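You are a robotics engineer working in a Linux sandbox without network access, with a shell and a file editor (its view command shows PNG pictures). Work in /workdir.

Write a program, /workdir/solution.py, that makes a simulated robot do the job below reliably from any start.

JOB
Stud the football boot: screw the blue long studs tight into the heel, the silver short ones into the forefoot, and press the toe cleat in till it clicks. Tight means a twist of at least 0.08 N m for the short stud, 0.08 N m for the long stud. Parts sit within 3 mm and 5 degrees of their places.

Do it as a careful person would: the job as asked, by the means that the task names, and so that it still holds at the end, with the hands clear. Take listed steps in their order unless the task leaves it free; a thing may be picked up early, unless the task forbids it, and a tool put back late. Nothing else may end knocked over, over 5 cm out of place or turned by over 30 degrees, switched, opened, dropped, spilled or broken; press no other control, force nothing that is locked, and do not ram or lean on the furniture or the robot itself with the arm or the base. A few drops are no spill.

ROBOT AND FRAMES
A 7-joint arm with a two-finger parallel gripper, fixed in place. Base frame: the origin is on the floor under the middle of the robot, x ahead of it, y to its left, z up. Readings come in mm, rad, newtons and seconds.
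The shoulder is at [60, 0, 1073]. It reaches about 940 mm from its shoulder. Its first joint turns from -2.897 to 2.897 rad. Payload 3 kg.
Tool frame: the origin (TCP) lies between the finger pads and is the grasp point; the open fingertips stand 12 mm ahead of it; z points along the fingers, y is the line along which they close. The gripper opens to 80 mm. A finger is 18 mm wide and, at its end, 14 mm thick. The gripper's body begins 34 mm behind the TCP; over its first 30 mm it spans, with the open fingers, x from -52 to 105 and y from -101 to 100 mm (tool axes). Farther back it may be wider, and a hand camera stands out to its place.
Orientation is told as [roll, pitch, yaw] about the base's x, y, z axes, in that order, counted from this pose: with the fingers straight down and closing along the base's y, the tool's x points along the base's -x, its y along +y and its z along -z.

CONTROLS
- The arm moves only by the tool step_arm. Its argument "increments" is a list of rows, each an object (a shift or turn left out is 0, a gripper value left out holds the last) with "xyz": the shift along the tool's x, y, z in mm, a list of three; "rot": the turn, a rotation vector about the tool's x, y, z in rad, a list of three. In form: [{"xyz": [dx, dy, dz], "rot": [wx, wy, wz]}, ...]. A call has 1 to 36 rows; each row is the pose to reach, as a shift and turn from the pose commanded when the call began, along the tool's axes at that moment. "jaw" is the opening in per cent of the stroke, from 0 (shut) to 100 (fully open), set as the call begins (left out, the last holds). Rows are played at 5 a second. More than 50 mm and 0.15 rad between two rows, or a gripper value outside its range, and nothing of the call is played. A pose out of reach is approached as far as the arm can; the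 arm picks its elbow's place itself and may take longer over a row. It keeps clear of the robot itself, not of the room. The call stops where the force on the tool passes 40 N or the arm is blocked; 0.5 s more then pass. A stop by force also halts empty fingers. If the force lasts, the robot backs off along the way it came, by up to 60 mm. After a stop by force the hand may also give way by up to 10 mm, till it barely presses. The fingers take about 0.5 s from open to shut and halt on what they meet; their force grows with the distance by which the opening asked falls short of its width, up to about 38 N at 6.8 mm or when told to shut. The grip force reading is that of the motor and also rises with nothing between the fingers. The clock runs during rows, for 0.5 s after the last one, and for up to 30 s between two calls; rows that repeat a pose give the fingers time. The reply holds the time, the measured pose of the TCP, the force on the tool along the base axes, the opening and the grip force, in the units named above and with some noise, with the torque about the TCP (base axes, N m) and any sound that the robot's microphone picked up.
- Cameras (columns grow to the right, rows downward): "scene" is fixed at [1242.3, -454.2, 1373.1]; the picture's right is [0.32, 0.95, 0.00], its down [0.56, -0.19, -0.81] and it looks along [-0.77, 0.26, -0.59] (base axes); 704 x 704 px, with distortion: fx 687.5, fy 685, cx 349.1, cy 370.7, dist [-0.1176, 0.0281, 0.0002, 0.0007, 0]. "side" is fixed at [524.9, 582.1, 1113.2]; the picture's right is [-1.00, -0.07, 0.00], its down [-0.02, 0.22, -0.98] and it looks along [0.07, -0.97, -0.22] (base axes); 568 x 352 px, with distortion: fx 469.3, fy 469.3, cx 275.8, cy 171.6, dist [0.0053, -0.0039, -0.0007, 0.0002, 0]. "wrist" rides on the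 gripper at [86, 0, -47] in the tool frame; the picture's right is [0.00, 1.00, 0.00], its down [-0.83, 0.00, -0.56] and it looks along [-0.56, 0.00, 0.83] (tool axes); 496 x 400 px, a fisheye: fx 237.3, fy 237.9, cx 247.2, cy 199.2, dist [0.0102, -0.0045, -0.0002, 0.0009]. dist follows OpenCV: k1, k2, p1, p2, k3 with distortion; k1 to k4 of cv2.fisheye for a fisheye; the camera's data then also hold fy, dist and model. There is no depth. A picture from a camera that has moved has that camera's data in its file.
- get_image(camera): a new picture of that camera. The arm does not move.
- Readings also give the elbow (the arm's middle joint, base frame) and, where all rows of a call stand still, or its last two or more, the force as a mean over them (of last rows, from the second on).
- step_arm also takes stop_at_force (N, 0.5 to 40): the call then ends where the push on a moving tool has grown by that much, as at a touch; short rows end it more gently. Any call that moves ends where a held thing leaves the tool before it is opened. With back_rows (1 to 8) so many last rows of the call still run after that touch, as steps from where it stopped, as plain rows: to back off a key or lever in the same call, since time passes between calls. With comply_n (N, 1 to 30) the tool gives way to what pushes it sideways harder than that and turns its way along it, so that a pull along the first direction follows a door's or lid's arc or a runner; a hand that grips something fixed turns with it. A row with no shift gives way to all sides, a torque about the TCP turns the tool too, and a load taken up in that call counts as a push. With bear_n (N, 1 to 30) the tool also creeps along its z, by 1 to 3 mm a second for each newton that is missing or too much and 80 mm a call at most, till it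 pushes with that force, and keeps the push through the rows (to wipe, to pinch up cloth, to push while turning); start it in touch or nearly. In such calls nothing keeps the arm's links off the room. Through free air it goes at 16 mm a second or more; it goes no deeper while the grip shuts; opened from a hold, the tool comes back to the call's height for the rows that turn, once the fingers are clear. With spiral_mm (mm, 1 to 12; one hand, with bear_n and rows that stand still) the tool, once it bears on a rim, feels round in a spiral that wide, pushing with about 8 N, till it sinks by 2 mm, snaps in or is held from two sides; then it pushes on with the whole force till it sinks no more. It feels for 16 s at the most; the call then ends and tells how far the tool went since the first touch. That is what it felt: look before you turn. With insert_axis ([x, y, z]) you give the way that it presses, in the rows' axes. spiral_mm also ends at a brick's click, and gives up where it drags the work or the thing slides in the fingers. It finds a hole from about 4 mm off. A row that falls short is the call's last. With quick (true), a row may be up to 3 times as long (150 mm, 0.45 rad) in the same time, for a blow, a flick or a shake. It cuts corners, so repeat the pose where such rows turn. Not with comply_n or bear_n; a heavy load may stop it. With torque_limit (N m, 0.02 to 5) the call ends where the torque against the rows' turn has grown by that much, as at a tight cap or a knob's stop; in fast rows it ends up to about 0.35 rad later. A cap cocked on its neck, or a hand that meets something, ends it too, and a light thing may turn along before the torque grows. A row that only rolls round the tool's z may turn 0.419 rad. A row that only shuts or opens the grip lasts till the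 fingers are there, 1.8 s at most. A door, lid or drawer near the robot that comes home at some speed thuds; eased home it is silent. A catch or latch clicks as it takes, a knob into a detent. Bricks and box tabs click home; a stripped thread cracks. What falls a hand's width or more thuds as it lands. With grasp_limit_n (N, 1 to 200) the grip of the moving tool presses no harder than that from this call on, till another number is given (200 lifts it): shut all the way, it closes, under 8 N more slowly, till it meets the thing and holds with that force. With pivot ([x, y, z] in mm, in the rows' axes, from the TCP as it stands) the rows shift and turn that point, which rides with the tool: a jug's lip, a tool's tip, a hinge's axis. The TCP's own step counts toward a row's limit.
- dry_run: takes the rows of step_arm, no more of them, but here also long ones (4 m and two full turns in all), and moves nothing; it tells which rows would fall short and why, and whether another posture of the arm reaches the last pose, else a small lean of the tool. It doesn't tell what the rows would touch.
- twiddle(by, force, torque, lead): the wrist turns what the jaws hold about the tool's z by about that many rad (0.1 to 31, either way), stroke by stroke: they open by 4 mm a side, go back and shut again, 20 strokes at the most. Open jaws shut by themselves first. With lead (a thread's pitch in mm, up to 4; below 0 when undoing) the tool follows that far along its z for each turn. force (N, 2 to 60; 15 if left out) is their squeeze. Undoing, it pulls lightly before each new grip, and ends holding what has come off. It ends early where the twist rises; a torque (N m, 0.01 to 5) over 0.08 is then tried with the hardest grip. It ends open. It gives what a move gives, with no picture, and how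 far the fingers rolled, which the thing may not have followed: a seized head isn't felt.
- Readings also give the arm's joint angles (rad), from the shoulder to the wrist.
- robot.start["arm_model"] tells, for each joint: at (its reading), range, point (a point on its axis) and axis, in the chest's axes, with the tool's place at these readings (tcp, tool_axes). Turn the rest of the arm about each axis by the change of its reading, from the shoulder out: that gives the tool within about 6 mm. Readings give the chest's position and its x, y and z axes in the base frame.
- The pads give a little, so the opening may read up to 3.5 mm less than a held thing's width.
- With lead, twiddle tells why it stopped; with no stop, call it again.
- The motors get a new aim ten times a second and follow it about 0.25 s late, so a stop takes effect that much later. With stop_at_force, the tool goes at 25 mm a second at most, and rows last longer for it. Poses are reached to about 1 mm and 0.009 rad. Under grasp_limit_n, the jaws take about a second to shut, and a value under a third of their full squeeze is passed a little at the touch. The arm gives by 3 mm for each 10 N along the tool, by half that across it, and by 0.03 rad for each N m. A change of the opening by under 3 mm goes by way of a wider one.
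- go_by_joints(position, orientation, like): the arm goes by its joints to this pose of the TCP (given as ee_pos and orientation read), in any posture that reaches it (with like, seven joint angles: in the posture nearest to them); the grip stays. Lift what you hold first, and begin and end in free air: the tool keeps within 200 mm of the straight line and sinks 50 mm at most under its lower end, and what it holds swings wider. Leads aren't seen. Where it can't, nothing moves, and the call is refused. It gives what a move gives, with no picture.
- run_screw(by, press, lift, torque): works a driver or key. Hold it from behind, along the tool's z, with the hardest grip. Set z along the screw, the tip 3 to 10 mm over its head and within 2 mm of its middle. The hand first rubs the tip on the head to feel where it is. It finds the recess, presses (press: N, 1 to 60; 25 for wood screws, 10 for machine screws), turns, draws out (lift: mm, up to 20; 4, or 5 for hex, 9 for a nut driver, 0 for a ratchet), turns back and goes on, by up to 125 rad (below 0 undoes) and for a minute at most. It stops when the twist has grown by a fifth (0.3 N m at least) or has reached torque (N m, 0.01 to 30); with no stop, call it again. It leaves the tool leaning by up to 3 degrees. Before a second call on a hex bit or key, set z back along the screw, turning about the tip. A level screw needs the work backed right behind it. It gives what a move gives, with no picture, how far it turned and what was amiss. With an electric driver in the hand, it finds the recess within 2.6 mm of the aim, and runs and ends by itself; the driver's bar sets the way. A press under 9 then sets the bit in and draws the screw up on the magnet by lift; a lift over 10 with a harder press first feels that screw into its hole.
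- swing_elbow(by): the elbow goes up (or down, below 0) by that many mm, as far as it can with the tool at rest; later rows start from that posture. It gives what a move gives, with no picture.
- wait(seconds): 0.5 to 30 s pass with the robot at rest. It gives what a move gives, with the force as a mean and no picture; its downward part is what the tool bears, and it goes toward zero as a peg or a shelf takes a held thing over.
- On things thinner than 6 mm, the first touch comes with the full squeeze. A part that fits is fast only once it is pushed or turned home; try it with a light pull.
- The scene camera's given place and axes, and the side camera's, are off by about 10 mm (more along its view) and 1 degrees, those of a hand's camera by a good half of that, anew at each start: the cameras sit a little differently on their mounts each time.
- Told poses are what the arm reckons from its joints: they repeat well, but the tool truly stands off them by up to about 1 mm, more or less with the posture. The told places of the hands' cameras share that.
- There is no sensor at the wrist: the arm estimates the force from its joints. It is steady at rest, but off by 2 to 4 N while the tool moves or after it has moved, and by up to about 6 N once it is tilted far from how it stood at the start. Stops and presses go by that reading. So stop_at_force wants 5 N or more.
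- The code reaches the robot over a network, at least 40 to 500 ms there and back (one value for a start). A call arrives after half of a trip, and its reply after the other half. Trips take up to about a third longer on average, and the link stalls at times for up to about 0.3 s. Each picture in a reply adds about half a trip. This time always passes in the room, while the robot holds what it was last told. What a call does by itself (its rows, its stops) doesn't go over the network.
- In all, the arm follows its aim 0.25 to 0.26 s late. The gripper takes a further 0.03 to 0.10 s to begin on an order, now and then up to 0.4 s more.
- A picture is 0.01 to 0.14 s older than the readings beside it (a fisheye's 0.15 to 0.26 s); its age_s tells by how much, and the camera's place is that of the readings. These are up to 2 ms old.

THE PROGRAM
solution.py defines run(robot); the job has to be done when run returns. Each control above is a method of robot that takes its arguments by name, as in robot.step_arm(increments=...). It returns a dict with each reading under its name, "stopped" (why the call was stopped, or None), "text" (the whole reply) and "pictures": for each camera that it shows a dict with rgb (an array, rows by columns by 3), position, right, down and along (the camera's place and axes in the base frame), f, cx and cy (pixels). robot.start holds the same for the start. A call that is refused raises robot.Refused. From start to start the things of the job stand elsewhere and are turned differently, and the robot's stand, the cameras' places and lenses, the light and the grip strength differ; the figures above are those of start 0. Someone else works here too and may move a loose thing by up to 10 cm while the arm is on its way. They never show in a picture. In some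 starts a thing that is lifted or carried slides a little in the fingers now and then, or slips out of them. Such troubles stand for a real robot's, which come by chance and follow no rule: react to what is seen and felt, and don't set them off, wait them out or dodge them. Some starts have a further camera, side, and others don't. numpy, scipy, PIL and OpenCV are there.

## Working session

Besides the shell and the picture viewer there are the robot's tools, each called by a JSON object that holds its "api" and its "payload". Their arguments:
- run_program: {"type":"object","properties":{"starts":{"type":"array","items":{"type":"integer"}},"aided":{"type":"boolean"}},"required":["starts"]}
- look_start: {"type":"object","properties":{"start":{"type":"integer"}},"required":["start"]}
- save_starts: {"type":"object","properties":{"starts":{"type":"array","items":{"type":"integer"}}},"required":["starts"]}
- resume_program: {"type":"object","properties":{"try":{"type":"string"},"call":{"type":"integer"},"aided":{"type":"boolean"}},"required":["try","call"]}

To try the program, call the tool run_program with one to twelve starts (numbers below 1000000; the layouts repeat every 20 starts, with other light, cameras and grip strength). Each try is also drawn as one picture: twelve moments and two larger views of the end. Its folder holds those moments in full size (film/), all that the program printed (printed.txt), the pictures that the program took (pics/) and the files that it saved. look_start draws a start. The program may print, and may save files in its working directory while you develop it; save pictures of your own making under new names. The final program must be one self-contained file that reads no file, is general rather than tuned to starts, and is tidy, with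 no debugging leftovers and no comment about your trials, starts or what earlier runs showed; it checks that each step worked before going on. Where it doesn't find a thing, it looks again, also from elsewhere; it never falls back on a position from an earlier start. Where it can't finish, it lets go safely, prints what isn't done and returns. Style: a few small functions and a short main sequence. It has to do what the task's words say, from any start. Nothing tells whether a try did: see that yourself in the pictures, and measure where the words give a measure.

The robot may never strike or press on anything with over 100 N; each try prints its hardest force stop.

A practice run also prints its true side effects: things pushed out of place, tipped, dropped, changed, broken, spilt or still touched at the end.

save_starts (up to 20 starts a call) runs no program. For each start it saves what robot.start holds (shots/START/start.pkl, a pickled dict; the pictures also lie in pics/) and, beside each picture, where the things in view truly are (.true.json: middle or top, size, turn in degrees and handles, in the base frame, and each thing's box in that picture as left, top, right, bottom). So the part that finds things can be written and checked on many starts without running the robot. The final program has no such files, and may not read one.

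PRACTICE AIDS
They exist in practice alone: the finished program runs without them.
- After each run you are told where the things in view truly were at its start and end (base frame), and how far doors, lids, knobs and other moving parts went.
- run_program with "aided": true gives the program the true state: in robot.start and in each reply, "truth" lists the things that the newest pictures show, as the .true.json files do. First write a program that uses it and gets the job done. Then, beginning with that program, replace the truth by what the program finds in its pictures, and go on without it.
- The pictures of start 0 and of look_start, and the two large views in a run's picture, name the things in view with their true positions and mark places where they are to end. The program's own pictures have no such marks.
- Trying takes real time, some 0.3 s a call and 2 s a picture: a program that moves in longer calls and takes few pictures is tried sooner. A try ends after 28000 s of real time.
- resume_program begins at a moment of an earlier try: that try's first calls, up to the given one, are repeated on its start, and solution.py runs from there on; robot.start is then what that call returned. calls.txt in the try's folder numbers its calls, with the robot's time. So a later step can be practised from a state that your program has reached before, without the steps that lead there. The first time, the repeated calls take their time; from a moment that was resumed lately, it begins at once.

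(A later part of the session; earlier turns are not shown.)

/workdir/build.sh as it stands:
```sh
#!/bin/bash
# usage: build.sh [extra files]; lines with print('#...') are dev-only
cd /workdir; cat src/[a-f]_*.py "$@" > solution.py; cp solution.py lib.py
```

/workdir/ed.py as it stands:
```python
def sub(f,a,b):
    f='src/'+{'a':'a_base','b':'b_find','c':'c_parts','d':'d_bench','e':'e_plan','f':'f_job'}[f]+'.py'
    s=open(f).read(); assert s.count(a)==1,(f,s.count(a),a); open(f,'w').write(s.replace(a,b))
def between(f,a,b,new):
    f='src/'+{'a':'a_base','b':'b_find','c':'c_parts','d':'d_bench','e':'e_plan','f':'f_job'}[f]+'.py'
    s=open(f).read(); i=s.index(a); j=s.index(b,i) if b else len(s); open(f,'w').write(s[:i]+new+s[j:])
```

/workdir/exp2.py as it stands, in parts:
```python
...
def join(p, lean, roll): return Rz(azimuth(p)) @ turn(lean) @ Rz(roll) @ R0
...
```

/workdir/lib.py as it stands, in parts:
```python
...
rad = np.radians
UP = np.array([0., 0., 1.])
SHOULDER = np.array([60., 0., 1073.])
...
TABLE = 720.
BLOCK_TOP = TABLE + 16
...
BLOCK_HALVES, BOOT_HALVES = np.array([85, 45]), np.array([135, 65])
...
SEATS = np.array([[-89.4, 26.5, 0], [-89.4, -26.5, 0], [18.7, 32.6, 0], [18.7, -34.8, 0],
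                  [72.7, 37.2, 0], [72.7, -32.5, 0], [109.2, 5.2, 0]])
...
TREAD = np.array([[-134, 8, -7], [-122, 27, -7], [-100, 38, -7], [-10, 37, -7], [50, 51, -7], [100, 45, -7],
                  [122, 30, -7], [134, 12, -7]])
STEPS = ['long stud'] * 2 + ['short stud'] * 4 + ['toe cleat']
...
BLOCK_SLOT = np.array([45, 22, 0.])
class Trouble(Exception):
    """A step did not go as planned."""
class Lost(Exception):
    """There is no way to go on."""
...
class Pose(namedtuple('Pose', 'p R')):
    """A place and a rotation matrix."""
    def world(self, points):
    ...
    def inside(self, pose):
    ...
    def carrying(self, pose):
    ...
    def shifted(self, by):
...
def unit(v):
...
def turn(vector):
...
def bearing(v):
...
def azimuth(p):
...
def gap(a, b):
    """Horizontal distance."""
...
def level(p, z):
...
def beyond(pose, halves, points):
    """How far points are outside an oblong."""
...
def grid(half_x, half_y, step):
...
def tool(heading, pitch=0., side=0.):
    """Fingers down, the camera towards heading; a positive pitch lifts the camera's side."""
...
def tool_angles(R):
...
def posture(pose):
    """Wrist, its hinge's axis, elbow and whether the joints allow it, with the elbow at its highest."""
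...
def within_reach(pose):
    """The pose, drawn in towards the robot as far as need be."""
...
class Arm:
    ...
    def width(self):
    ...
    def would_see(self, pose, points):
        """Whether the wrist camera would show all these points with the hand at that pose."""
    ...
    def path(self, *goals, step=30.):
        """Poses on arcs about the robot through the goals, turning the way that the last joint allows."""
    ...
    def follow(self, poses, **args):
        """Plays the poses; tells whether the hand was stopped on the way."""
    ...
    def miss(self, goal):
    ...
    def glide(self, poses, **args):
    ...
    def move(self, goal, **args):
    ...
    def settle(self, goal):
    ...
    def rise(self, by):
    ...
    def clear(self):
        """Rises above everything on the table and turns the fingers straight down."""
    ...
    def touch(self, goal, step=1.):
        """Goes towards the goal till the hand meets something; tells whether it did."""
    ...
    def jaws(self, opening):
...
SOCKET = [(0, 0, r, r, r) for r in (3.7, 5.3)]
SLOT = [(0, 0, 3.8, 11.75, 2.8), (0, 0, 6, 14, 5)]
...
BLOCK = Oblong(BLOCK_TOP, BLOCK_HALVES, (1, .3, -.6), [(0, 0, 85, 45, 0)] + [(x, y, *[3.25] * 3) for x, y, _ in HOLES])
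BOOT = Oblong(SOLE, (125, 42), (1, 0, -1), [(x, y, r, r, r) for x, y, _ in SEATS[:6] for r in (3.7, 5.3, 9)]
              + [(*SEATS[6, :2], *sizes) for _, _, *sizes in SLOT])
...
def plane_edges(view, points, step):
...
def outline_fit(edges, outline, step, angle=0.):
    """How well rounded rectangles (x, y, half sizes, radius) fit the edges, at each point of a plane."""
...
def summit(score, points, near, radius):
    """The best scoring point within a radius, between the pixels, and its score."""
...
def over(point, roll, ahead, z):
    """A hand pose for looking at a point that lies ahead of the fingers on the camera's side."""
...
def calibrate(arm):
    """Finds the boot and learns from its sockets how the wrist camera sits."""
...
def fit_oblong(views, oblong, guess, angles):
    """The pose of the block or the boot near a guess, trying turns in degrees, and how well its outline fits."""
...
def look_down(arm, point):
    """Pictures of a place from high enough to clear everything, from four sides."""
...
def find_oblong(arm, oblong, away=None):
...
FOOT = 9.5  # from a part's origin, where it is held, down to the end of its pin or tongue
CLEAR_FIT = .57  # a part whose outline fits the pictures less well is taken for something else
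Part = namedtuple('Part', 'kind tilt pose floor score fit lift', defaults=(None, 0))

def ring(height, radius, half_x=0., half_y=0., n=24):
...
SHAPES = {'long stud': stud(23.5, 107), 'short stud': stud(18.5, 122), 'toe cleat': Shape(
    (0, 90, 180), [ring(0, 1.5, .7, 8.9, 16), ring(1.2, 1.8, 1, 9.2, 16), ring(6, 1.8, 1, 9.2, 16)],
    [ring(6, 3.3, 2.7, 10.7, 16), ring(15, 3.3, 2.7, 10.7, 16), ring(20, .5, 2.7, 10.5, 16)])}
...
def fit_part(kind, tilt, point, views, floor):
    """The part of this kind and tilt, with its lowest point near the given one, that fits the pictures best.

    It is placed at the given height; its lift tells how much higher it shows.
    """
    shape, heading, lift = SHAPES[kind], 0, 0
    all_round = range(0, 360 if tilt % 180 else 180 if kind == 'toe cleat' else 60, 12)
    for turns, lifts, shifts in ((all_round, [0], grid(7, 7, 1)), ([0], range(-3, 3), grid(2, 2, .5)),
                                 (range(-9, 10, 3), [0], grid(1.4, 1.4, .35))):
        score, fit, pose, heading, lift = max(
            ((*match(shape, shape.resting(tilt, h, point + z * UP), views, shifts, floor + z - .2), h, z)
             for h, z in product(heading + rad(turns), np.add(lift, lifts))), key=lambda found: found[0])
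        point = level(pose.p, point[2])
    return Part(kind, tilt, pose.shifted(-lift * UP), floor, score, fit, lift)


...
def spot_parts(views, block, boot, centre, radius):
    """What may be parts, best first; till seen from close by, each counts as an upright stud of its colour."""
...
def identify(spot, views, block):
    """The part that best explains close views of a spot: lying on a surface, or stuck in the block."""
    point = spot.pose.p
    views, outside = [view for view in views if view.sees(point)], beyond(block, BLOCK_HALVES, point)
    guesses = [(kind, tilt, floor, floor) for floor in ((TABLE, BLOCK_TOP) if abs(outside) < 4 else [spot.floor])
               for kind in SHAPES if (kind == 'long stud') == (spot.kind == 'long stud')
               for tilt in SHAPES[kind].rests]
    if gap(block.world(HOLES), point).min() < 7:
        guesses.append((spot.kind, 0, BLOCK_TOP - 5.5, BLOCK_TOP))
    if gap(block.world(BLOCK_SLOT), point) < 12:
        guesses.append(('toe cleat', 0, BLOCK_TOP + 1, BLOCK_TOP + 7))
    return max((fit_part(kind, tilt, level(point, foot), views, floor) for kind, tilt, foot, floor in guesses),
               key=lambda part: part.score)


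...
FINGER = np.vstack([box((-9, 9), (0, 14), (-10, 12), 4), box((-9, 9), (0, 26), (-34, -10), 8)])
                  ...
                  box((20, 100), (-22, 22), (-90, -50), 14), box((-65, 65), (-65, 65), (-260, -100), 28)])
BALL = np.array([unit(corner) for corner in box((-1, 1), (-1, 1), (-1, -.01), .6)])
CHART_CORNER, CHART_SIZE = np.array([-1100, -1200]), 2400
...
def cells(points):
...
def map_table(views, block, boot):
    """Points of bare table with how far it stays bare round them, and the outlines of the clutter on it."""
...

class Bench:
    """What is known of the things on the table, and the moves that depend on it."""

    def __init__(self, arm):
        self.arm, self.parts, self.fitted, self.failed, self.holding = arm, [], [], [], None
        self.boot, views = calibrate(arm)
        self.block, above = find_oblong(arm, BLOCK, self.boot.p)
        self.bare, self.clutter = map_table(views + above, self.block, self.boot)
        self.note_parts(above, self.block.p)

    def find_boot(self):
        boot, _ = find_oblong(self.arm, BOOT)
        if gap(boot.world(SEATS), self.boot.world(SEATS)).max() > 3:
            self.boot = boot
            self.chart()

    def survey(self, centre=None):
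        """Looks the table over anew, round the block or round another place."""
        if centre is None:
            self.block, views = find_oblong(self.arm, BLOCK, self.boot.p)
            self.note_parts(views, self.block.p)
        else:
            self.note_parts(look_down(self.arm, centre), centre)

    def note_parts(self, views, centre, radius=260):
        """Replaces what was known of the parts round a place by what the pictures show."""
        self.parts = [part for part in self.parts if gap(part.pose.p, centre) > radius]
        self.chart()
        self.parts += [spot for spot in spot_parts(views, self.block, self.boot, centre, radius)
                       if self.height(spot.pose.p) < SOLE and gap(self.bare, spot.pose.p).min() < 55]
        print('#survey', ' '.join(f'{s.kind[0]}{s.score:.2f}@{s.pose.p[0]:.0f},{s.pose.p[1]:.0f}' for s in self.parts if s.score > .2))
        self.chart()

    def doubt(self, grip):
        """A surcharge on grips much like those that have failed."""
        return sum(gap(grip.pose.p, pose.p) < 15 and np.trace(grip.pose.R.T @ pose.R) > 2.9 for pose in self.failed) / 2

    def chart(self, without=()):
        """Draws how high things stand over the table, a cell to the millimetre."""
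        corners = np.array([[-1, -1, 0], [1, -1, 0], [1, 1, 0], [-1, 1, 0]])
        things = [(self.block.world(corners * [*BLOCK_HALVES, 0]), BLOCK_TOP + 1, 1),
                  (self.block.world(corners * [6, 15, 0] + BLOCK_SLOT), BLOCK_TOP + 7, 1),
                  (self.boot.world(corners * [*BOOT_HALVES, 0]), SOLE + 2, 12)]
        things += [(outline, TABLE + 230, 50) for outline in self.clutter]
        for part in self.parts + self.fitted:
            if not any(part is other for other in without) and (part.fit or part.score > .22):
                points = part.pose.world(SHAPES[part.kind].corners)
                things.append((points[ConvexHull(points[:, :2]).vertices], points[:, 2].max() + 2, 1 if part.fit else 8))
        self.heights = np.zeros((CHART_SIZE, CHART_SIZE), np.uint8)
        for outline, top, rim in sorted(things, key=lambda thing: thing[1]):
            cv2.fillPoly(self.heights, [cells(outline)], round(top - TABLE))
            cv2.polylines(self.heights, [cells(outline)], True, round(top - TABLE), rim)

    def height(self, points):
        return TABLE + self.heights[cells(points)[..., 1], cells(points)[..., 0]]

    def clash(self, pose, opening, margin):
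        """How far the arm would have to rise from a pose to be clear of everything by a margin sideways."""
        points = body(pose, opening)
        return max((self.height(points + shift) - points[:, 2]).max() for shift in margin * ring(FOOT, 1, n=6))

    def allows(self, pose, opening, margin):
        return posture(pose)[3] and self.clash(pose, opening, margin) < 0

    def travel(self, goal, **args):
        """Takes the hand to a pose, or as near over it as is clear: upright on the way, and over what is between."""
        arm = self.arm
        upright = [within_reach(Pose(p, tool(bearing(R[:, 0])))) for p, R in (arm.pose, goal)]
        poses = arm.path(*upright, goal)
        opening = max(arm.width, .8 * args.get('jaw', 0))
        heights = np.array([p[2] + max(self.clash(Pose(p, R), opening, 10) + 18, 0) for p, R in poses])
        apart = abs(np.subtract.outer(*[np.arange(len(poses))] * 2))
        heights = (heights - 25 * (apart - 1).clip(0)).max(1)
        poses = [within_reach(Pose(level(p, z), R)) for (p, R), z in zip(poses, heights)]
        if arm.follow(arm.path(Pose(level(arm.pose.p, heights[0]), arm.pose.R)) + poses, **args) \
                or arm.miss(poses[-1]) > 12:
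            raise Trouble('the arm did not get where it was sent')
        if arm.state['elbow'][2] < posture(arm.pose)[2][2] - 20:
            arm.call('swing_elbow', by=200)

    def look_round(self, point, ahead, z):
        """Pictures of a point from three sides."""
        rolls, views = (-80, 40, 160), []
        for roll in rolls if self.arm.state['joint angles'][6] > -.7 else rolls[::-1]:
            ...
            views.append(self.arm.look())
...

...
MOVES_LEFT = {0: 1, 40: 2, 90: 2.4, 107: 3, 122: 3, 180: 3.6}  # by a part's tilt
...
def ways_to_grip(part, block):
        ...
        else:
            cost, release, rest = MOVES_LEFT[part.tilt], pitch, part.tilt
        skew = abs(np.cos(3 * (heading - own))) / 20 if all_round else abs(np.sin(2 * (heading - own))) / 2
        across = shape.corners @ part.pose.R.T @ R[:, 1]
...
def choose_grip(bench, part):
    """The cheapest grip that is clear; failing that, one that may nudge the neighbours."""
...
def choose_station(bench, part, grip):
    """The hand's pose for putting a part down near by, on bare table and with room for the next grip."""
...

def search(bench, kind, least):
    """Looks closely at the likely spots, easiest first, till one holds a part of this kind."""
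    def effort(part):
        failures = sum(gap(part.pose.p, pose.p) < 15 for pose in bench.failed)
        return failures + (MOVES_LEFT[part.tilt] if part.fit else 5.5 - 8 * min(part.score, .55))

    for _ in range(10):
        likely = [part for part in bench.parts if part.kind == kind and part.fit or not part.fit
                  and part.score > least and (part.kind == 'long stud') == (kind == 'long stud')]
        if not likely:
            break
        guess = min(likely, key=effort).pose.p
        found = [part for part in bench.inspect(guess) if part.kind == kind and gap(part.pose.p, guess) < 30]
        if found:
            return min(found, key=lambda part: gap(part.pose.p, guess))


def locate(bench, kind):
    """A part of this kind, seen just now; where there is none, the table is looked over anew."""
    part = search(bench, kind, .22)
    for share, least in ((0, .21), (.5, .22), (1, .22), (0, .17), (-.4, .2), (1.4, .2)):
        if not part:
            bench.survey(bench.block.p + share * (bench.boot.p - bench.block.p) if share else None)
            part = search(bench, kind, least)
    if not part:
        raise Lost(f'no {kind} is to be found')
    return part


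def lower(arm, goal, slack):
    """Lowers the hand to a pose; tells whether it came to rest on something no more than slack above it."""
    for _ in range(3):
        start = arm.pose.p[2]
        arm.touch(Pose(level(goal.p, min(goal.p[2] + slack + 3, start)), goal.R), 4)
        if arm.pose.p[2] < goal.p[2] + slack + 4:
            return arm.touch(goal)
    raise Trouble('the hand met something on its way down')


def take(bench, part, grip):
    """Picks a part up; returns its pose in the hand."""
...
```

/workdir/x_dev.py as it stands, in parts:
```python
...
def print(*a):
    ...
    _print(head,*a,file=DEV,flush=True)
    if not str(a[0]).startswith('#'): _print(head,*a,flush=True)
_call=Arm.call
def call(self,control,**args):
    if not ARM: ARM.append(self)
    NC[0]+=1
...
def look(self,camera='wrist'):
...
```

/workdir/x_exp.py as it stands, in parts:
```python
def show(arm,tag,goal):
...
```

View /workdir/v/a.png

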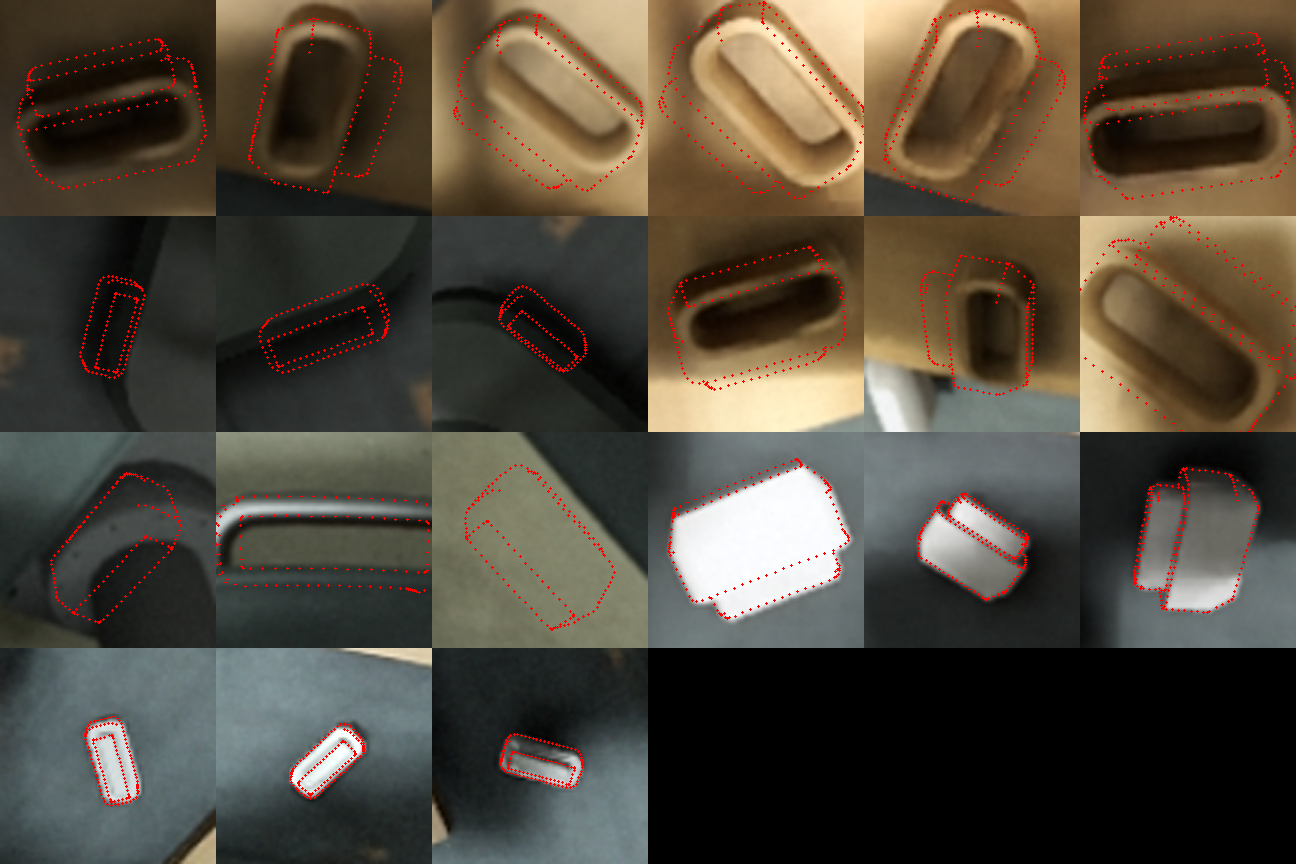

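```bash
cd /workdir && python3 - <<'E'
from ed import *
sub('c',"""CLEAR_FIT = .57  # a part whose outline fits the pictures less well is taken for something else
""","""LEAST_FIT = {'long stud': .56, 'short stud': .56, 'toe cleat': .8}  # of an outline to the pictures' edges
""")
sub('c',"range(-3, 3)","range(-2, 3)")
sub('c','''"""The part that best explains close views of a spot: lying on a surface, or stuck in the block."""''',
 '''"""The part, if any, that explains close views of a spot: lying on a surface, or stuck in the block."""''')
between('c',"    return max((fit_part(kind",None,'''    parts = [fit_part(kind, tilt, level(point, foot), views, floor) for kind, tilt, foot, floor in guesses]
    print('#fit', round(spot.score, 2), [(p.kind[0], p.tilt, round(p.score), round(float(p.fit), 2), int(p.lift)) for p in sorted(parts, key=lambda p: -p.score)[:2]])
    return max((part for part in parts if part.fit > LEAST_FIT[part.kind]), key=lambda part: part.score, default=None)
''')
sub('d',"BALL = np","EYE = np.array([86, 0, -47])\nBALL = np")
between('d',"class Bench:","    def height(",'''class Bench:
    """What is known of the things on the table, and the moves that depend on it."""

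    def __init__(self, arm):
        self.arm, self.parts, self.fitted, self.failed = arm, [], [], []
        self.holding, self.offered = None, False
        self.boot, views = calibrate(arm)
        self.block, above = find_oblong(arm, BLOCK, self.boot.p)
        self.bare, self.clutter = map_table(views + above, self.block, self.boot)
        self.note_parts(above, self.block.p)

    def find_boot(self):
        """Looks whether the boot has moved, and what lies on and round it."""
        seen, views = find_oblong(self.arm, BOOT)
        spin = turn((bearing(seen.R[:, 0]) - bearing(self.boot.R[:, 0])) * UP)
        boot = Pose(level(seen.p, self.boot.p[2]), spin @ self.boot.R)
        if gap(boot.world(SEATS), self.boot.world(SEATS)).max() > 3:
            self.fitted = [part._replace(pose=boot.carrying(self.boot.inside(part.pose))) for part in self.fitted]
            self.boot = boot
        self.note_parts(views, self.boot.p)

    def survey(self, centre=None):
        """Looks the table over anew, round the block or round another place."""
        if centre is None:
            self.block, views = find_oblong(self.arm, BLOCK, self.boot.p)
            self.note_parts(views, self.block.p)
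        else:
            self.note_parts(look_down(self.arm, centre), centre)

    def note_parts(self, views, centre, radius=260):
        """Replaces what was known of the parts round a place by what the pictures show."""
        self.parts = [part for part in self.parts if gap(part.pose.p, centre) > radius - 60]
        self.chart()
        self.parts += [spot for spot in spot_parts(views, self.block, self.boot, centre, radius)
                       if self.height(spot.pose.p) < spot.floor + 8
                       and min(gap(self.bare, spot.pose.p).min(), beyond(self.boot, BOOT_HALVES, spot.pose.p)) < 55]
        print('#survey', ' '.join(f'{s.kind[0]}{s.fit or s.score:.2f}@{s.pose.p[0]:.0f},{s.pose.p[1]:.0f}{"^" * int(s.floor > 800)}' for s in self.parts if s.score > .2))
        self.chart()

    def doubt(self, grip):
        """A surcharge on grips much like those that have failed."""
        return sum(gap(grip.pose.p, pose.p) < 15 and np.trace(grip.pose.R.T @ pose.R) > 2.9 for pose in self.failed) / 2

    def chart(self, without=()):
        """Draws how high things stand over the table, a cell to the millimetre."""
        corners = np.array([[-1, -1, 0], [1, -1, 0], [1, 1, 0], [-1, 1, 0]])
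        things = [(self.block.world(corners * [*BLOCK_HALVES, 0]), BLOCK_TOP + 1, 1),
                  (self.block.world(corners * [6, 15, 0] + BLOCK_SLOT), BLOCK_TOP + 7, 1),
                  (self.boot.world(corners * [*BOOT_HALVES, 0]), TABLE + 15, 1),
                  (self.boot.world(np.vstack([TREAD, TREAD[::-1] * [1, -1, 1]])), self.boot.p[2] + TREAD[0, 2], 10),
                  (self.boot.world(corners * [7, 15, 0] + SEATS[6]), self.boot.p[2] + 1, 1)]
        things += [(seat + ring(FOOT, 10), seat[2] + 1, 1) for seat in self.boot.world(SEATS[:6])]
        things += [(outline, TABLE + 230, 50) for outline in self.clutter]
        for part in self.parts + self.fitted:
            if not any(part is other for other in without) and (part.fit or part.score > .22):
                points = part.pose.world(SHAPES[part.kind].corners)
                things.append((points[ConvexHull(points[:, :2]).vertices], points[:, 2].max() + 2, 1 if part.fit else 8))
        self.heights = np.zeros((CHART_SIZE, CHART_SIZE), np.uint8)
        for outline, top, rim in sorted(things, key=lambda thing: thing[1]):
            cv2.fillPoly(self.heights, [cells(outline)], round(top - TABLE))
            cv2.polylines(self.heights, [cells(outline)], True, round(top - TABLE), rim)

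''')
between('d',"        if arm.follow(arm.path(Pose(level(arm.pose.p, heights[0])","        if arm.state['elbow']","""        arm.glide(arm.path(Pose(level(arm.pose.p, heights[0]), arm.pose.R)) + poses, **args)
""")
between('d',"    def look_round(",None,'''    def viewpoints(self, point):
        """Three clear hand poses that show a point from close by, at a slant and from different sides."""
        ways, chosen = [], []
        for roll, (ahead, aside), up in product(range(-100, 181, 20), LOOK_OFFSETS, (60, 95, 150, 260)):
            R = tool(azimuth(point) + np.pi + rad(roll))
            pose = within_reach(Pose(point - R @ [ahead, aside, up], R))
            sight = pose.world(EYE) - point
            ray = point + np.outer(np.linspace(.25, 1, 20), sight)
            hidden = (self.height(ray) > ray[:, 2]).any() or not self.arm.would_see(pose, point + grid(12, 12, 24))
            cost = np.linalg.norm(sight) / 100 + 5 * (np.arccos(unit(sight)[2]) - .6) ** 2 + abs(aside) / 500
            ways.append((cost + 3 * hidden, bearing(sight), roll, pose))
        for _ in range(3):
            ways.sort(key=lambda way: way[0] + sum((1 + np.cos(way[1] - other[1])) ** 2 / 3 for other in chosen))
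            while len(ways) > 3 and not self.allows(ways[0][3].shifted(-18 * UP), 80, 10):
                ways.pop(0)
            chosen.append(ways.pop(0))
        chosen.sort(key=lambda way: way[2], reverse=self.arm.state['joint angles'][6] < -.7)
        print('#views', [(round(float(c), 1), round(np.degrees(b)), r, round(p.p[2])) for c, b, r, p in chosen])
        return [way[3] for way in chosen]

    def look_round(self, point):
        views = []
        for pose in self.viewpoints(point):
            self.travel(pose, jaw=100)
            views.append(self.arm.look())
        return views

    def inspect(self, point):
        """Looks closely at a place and works out which parts lie there, and how."""
        views, found = self.look_round(point), []
        if beyond(self.block, BLOCK_HALVES, point) < 50:
            block, score = fit_oblong(views, BLOCK, self.block, np.arange(-3, 3.1, .75))
            print('#block', round(score, 2), (block.p - self.block.p).round(1))
            self.block = block if score > .4 else find_oblong(self.arm, BLOCK, self.boot.p)[0]
        spots = spot_parts(views, self.block, self.boot, point, 55)
        for spot in [spot for spot in spots if abs(spot.floor - point[2]) < 50][:6]:
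            if all(gap(spot.pose.p, part.pose.p) > 13 for part in found):
                found += filter(None, [identify(spot, views, self.block)])
        print('#seen', [(part.kind, part.tilt, part.pose.p.round(1).tolist()) for part in found])
        self.parts = found + [part for part in self.parts if gap(part.pose.p, point) > 48
                              and all(gap(part.pose.p, other.pose.p) > 14 for other in found)]
        self.chart()
        return found
''')
sub('d',"BALL = np","LOOK_OFFSETS = (25, 0), (0, 0), (-30, 0), (25, -70), (25, 70), (60, -70), (60, 70)  # what is looked at, in the hand\nBALL = np")
sub('e',"/ 20 if all_round","/ 10 if all_round")
between('f',"def search(",None,'''def search(bench, kind, least):
    """Looks closely at the likely spots, easiest first, till one holds a part of this kind."""
    def effort(part):
        failures = sum(gap(part.pose.p, pose.p) < 15 for pose in bench.failed)
        in_the_way = part.floor > BLOCK_TOP + 50 and part.score > .3
        return failures - 4 * in_the_way + (MOVES_LEFT[part.tilt] if part.fit else 5.5 - 8 * min(part.score, .55))

    for _ in range(8):
        likely = [part for part in bench.parts if part.kind == kind and part.fit or not part.fit
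                  and part.score > least and (part.kind == 'long stud') == (kind == 'long stud')]
        if not likely:
            break
        guess = min(likely, key=effort).pose.p
        found = [part for part in bench.inspect(guess) if part.kind == kind and gap(part.pose.p, guess) < 30]
        if found:
            return min(found, key=lambda part: gap(part.pose.p, guess))


def locate(bench, kind):
    """A part of this kind, seen just now; where there is none, the table is looked over anew, place by place."""
    round_boot = bench.boot.world([[0, 130, 0], [0, -130, 0], [210, 0, 0], [-210, 0, 0]])
    round_block = bench.block.world([[0, 200, 0], [0, -200, 0], [240, 0, 0], [-240, 0, 0]])
    places = [None, *sorted(round_boot, key=lambda p: gap(p, bench.block.p)), *round_block]
    part = search(bench, kind, .22)
    for least, place in product((.24, .18), places):
        if not part and (place is None or 350 < gap(place, SHOULDER) < 950):
            bench.survey(place)
            part = search(bench, kind, least)
    if not part:
        raise Lost(f'no {kind} is to be found')
    return part


def lower(arm, pose, farther):
    """Lowers the hand to a pose and so much farther, or till it meets something; tells how far above it it ends."""
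    arm.touch(Pose(level(pose.p, min(pose.p[2] + 7, arm.pose.p[2])), pose.R), 4)
    for _ in range(2):
        if not arm.touch(pose.shifted(-farther * UP)) or arm.pose.p[2] < pose.p[2] + 1.5:
            break
    return arm.pose.p[2] - pose.p[2]


def approach(bench, pose, **args):
    """Brings the hand over a pose, a little above it."""
    bench.travel(pose.shifted(17 * UP), **args)
    bench.arm.settle(Pose(level(pose.p, bench.arm.pose.p[2]), pose.R))


def take(bench, part, grip):
    """Picks a part up; returns its pose in the hand."""
    arm, pose = bench.arm, grip.pose
    bench.failed.append(pose)
    approach(bench, pose, jaw=grip.opening / .8)
    on_floor = pose.world(FINGER)[:, 2].min() < part.floor + 1
    high = lower(arm, pose, 3 * on_floor)
    print('#lowered', bool(on_floor), (arm.pose.p - pose.p).round(1))
    if high > 2.2:
        raise Trouble(f'the fingers met something on their way to the {part.kind}')
    if on_floor:
        arm.rise(.7)
    elif arm.miss(pose) > .7:
        arm.move(pose)
    held = arm.pose.inside(part.pose)
    arm.jaws(0)
    print('#width', arm.width, 'expected', grip.width.round(1), 'force', arm.state['gripper_force'])
    if not 9 < arm.width < grip.width + 3:
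        raise Trouble(f'the fingers missed the {part.kind}')
    bench.failed.pop()
    bench.parts = [other for other in bench.parts if other is not part]
    bench.holding = part, grip
    bench.chart()
    arm.rise(25)
    return held


def set_down(bench, pose):
    """Puts the held part down and notes where it should be."""
    arm, (part, grip) = bench.arm, bench.holding
    approach(bench, pose)
    if lower(arm, pose, 4) > 10:
        bench.bare = bench.bare[gap(bench.bare, pose.p) > 35]
        raise Trouble(f'something lies where the {part.kind} was to be put down')
    print('#set down', (arm.pose.p - pose.p).round(1), arm.width)
    arm.rise(.4)
    arm.jaws(arm.width + 9)
    bench.holding = None
    bench.parts.append(part._replace(pose=pose.carrying(grip.pose.inside(part.pose)), tilt=0, floor=TABLE))
    bench.chart()
    arm.rise(30)


def fetch(bench, kind):
    """Ends with a part of this kind upright in the fingers, after turning or moving it on the table as needed."""
    for _ in range(8):
        part = locate(bench, kind)
        grip = choose_grip(bench, part)
        if grip.release is None:
            return take(bench, part, grip)
        station = choose_station(bench, part, grip)
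        take(bench, part, grip)
        set_down(bench, station)
    raise Trouble(f'the {kind} would not stand up')


# ---------------------------------------------------------------- fitting it

SINK = 5.7  # how far a part goes into its seat


def seat_pose(bench, seat, ahead=0., depth=10.):
    """The hand's pose with the foot of a part, so held, on its seat; it leans no more than the reach asks."""
    target = bench.boot.world(SEATS[seat])
    outward = unit(level(target - SHOULDER, 0))
    headings = bearing(bench.boot.R[:, 1]) + rad([0, 180]) if STEPS[seat] == 'toe cleat' else [bearing(-outward)]
    for lean, heading in product(rad(np.arange(12)), headings):
        R = turn(lean * np.cross(outward, UP)) @ tool(heading)
        pose = Pose(target - R @ [ahead, 0, depth + FOOT], R)
        if posture(pose.shifted(20 * UP))[3]:
            return pose
    raise Lost('the boot is out of reach')


def see_seat(view, boot, seat):
    """How far from its expected place a socket or the slot is seen, and how clearly."""
    plane = grid(30, 30, .5) + SEATS[seat]
    outline = SLOT if STEPS[seat] == 'toe cleat' else SOCKET
    point, score = summit(outline_fit(plane_edges(view, boot.world(plane), .5), outline, .5), plane, SEATS[seat], 9)
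    return boot.R @ (point - SEATS[seat]), score


def offer(bench, seat, held):
    """Sets the held part's foot on its seat; returns where the hand was aimed."""
    arm, pose = bench.arm, seat_pose(bench, seat, held.p[0], held.p[2])
    approach(bench, pose)
    bench.offered, arm.clicked = True, False
    off, score = see_seat(arm.look(), bench.boot, seat)
    print('#seat', seat, (off @ pose.R).round(1), round(score, 2), 'lean', np.degrees(np.arccos(min(1, -pose.R[2, 2]))).round())
    if score < .3 or np.linalg.norm(off) > 4.5:
        raise Trouble(f'the seat for the {STEPS[seat]} is not free where it was')
    bench.boot, pose = bench.boot.shifted(off / 2), pose.shifted(off / 2)
    high = lower(arm, pose, 8)
    print('#contact', ((arm.pose.p - pose.p) @ pose.R).round(1))
    if not arm.clicked and abs(high) > 7:
        raise Trouble(f'the {STEPS[seat]} did not come down on its seat')
    return pose


def screw_in(bench, pose):
    """Feels the stud into its socket and turns it till it twice holds against the twist."""
    arm, off = bench.arm, np.zeros(3)
    if bench.holding:
        reply = arm.call('step_arm', increments=[{}] * 3, bear_n=7, spiral_mm=4)
        off = arm.pose.p - pose.p
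        print('#spiral', (off @ pose.R).round(1), reply['stopped'])
        if 'left the tool' in (reply['stopped'] or ''):
            raise Trouble('the stud slipped out of the fingers')
        bench.holding = None
    # The fingers are set back before each run of strokes: low on the hexagon, but off the socket's boss.
    low = pose.world([0, 0, SINK - .8]) + off.clip(-2, 2) / 2
    if np.linalg.norm(off) > 2.5:
        arm.jaws(arm.width + 8)
        arm.settle(Pose(low - 3 * pose.R[:, 2], pose.R))
    for lead, torque in zip([.8] + [.1] * 9, [.15] * 5 + [.13, .13, .12, .11, .1]):
        reply = arm.call('twiddle', by=13.5, lead=lead, torque=torque)
        print('#twiddle', reply['fingers rolled'], reply.get('strokes'), ((arm.pose.p - pose.p) @ pose.R).round(1), arm.width, reply['stopped'])
        if 'torque asked for' in (reply['stopped'] or '') and abs(reply['fingers rolled']) < 2 and lead < .8:
            return
        if arm.width < 19:
            break
        arm.settle(Pose(low, arm.pose.R))
    raise Trouble('the stud did not screw tight')


def press_in(bench, _):
    """Presses the cleat, harder each time, till it is heard to click."""
    arm = bench.arm
    arm.jaws(0)
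    for push in (dict(bear_n=8, spiral_mm=4), dict(bear_n=16), dict(bear_n=26)):
        if not arm.clicked:
            reply = arm.call('step_arm', increments=[{}] * 8, **push)
            print('#press', push, reply.get('heard'), ((arm.pose.p - _.p) @ _.R).round(1), reply['stopped'])
    if not arm.clicked:
        raise Trouble('the cleat did not click')
    bench.holding = None
    arm.jaws(arm.width + 12)


def look_at_seat(bench, seat):
    """The part that stands on a seat, if there is one, and how far it is from home."""
    kind, point = STEPS[seat], bench.boot.world(SEATS[seat])
    bench.arm.rise(30)
    views = bench.look_round(point + 5 * UP)
    parts = [fit_part(kind, 0, point + z * UP, views, point[2]) for z in (-SINK, -SINK / 2, 0)]
    print('#seated', [(round(part.score), round(float(part.fit), 2), int(part.lift)) for part in parts], (parts[0].pose.p - point).round(1), [round(float(see_seat(v, bench.boot, seat)[1]), 2) for v in views])
    part = max(parts, key=lambda part: part.score)
    proud = part.pose.p[2] + part.lift - FOOT + SINK - point[2]
    return (part, proud) if part.fit > .9 * LEAST_FIT[kind] else (None, np.inf)


def let_go(bench):
    """Leaves the fingers empty and clear; a part that is not caught in its seat goes back on the table."""
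    arm = bench.arm
    if bench.holding and arm.width > 5 and not arm.follow(arm.path(arm.pose.shifted(25 * UP)), stop_at_force=12):
        part, grip = bench.holding
        as_it_was = grip._replace(release=np.degrees(tool_angles(grip.pose.R)[1]), rest=part.tilt)
        set_down(bench, choose_station(bench, part, as_it_was))
    bench.holding = None
    arm.jaws(max(arm.width, 20) + 5)
    arm.rise(30)


def recover(bench, seat):
    """Looks at how things stand after trouble. If a part is on the seat, the fingers are set round it."""
    let_go(bench)
    place = bench.arm.pose.p
    if bench.offered or beyond(bench.boot, BOOT_HALVES, place) < 30:
        bench.find_boot()
    else:
        bench.survey(place if gap(place, bench.block.p) > 150 else None)
    part, proud = look_at_seat(bench, seat) if bench.offered else (None, None)
    bench.offered = bool(part)
    if part:
        pose = seat_pose(bench, seat)
        approach(bench, pose, jaw=35)
        if lower(bench.arm, pose.shifted(np.clip(proud - SINK, -4.5, 0) * UP), 0) > 2:
            raise Trouble(f'the fingers do not go round the {part.kind}')
        return pose


def fit(bench, seat, aim):
    """Fits a part to a seat and sees that it is home; aim is given if the fingers are round one there already."""
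    kind = STEPS[seat]
    aim = aim or offer(bench, seat, fetch(bench, kind))
    (press_in if kind == 'toe cleat' else screw_in)(bench, aim)
    part, proud = look_at_seat(bench, seat)
    if proud > 3.2 or kind == 'toe cleat' and not bench.arm.clicked:
        raise Trouble(f'the {kind} is not home')
    bench.fitted.append(part)
    bench.offered = False
    bench.chart()


def get_ready(arm):
    """Takes the arm out to where it moves freely, and looks the table over."""
    arm.clear()
    arm.move(Pose(SHOULDER + 550 * unit(level(arm.pose.p - SHOULDER, 0)), arm.pose.R))
    arm.call('swing_elbow', by=200)
    return Bench(arm)


def persist(step, tries):
    """Runs a step, which is told whether it has failed before, till it works."""
    for attempt in range(tries):
        try:
            return step(attempt > 0)
        except Trouble as trouble:
            print(f'Setback: {trouble}.')
    raise Lost('too many setbacks')


def run(robot):
    arm, bench = Arm(robot), None
    try:
        bench = persist(lambda _: get_ready(arm), 3)
        for seat in range(len(STEPS)):
            persist(lambda again: fit(bench, seat, recover(bench, seat) if again else None), 14)
        print('The boot is studded.')
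    except (Lost, robot.Refused) as reason:
        print(f'Not done: {", ".join(STEPS[len(bench.fitted) if bench else 0:])} ({reason}).')
    with suppress(Trouble, robot.Refused):
        if bench and bench.holding:
            let_go(bench)
        arm.clear()
''')
E
python3 - <<'E'
s=open('/workdir/x_dev.py').read()
s=s.replace("""    if not str(a[0]).startswith('#'): _print(head,*a,flush=True)
""","""    if not str(a[0]).startswith('#'):
        _print(head,*a,flush=True)
        if ARM: _print(head,'#state',*(ARM[0].state[k] for k in ('ee_pos','gripper_width','contact_force','elbow','stopped')),[v for k,v in ARM[0].state.items() if 'reach' in k],file=DEV,flush=True)
""")
open('/workdir/x_dev.py','w').write(s)
E
./build.sh; python3 chk.py; cat t7.py par.sh
```

```text
unused ['_', 'run']
long lines [688, 821]
from t6 import *
import io,contextlib
def true_part(t):
    k=t['name']; c=np.array(t['centre']); z0=t['foot_top_z'][0] if t['tilt']==0 else 720
    floor=720 if z0<725 else 743 if (k=='toe cleat' and c[2]>746.5) else 736
    z0=720 if z0<725 else 730.5 if 'stud' in k else 736
    pose=SHAPES[k].resting(t['tilt'],rad(t['yaw']),level(c,z0))
    pose=pose.shifted(-level(pose.R[:,2]*(SHAPES[k].corners[:,2].max()-FOOT)/2,0))
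    return Part(k,t['tilt'],pose,floor,100,1)
ims=[]
for s in map(int,sys.argv[1:]):
    d,b=bench_of(s); t=[t for t in d['truth'] if t['name']=='stud block'][0]; b.block=Pose(level(t['centre'],736),turn(rad(t['yaw'])*UP))
    b.parts=[true_part(t) for t in d['parts']]; b.chart()
    c=cells((b.block.p+b.boot.p)/2); im=np.dstack([np.where(b.heights>0,b.heights//2+100,0).astype(np.uint8)]*3)
    for p in b.bare: cv2.circle(im,tuple(cells(p)),3,(0,120,0),-1)
    cv2.circle(im,tuple(cells(SHOULDER)),775,(255,0,255),3)
    for t in d['truth']:
        if t['name']=='shoe cleaner spray':
            cv2.polylines(im,[cells(np.array([[-1,-1,0],[1,-1,0],[1,1,0],[-1,1,0]])*[50,26,0]@turn(rad(t['yaw'])*UP).T+t['centre'])],True,(0,0,255),4)
    line=''; t0=time.time()
    for kind in STEPS:
        part=min((p for p in b.parts if p.kind==kind),key=lambda p:p.tilt); line+=f' |{kind[0]}{part.tilt}'
        for n in range(6):
            try:
                o=io.StringIO()
                with contextlib.redirect_stdout(o): g=choose_grip(b,part)
                m=o.getvalue().split()[3]; line+=('' if m=='3.5' else f' m{m}')
                b.parts=[p for p in b.parts if p is not part]
                if g.release is None: break
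                pose=choose_station(b,part,g); new=pose.carrying(g.pose.inside(part.pose))
            except Trouble as e: line+=' FAIL '+str(e); b.parts=[p for p in b.parts if p is not part]; break
            line+=f" [{np.degrees(tool_angles(g.pose.R)[1]):.0f}>{g.release}]{g.rest} d{gap(new.p,part.pose.p):.0f}"
            cv2.circle(im,tuple(cells(new.p)),12,(0,255,255),-1); cv2.line(im,tuple(cells(new.p)),tuple(cells(new.p+100*pose.R[:,0])),(0,255,255),4)
            h=bearing(new.R[:,2]) if g.rest%180 else bearing(new.R[:,1])-np.pi/2
            part=Part(kind,g.rest,SHAPES[kind].resting(g.rest,h,level(new.p,720)),720,100,1); b.parts.append(part)
    print(s,line,round(time.time()-t0),flush=True)
    cv2.imwrite(f'v/m{s}.png',cv2.resize(cv2.getRectSubPix(im,(1000,1000),tuple(map(float,c))),(300,300),interpolation=cv2.INTER_AREA))
export OMP_NUM_THREADS=1 OPENBLAS_NUM_THREADS=1; (python3 $1 60 61 62 63 64 65 66 67 68 69 > o1.txt 2>&1 &  python3 $1 70 71 72 73 74 75 76 77 78 79 > o2.txt 2>&1; wait); cat o1.txt o2.txt
```

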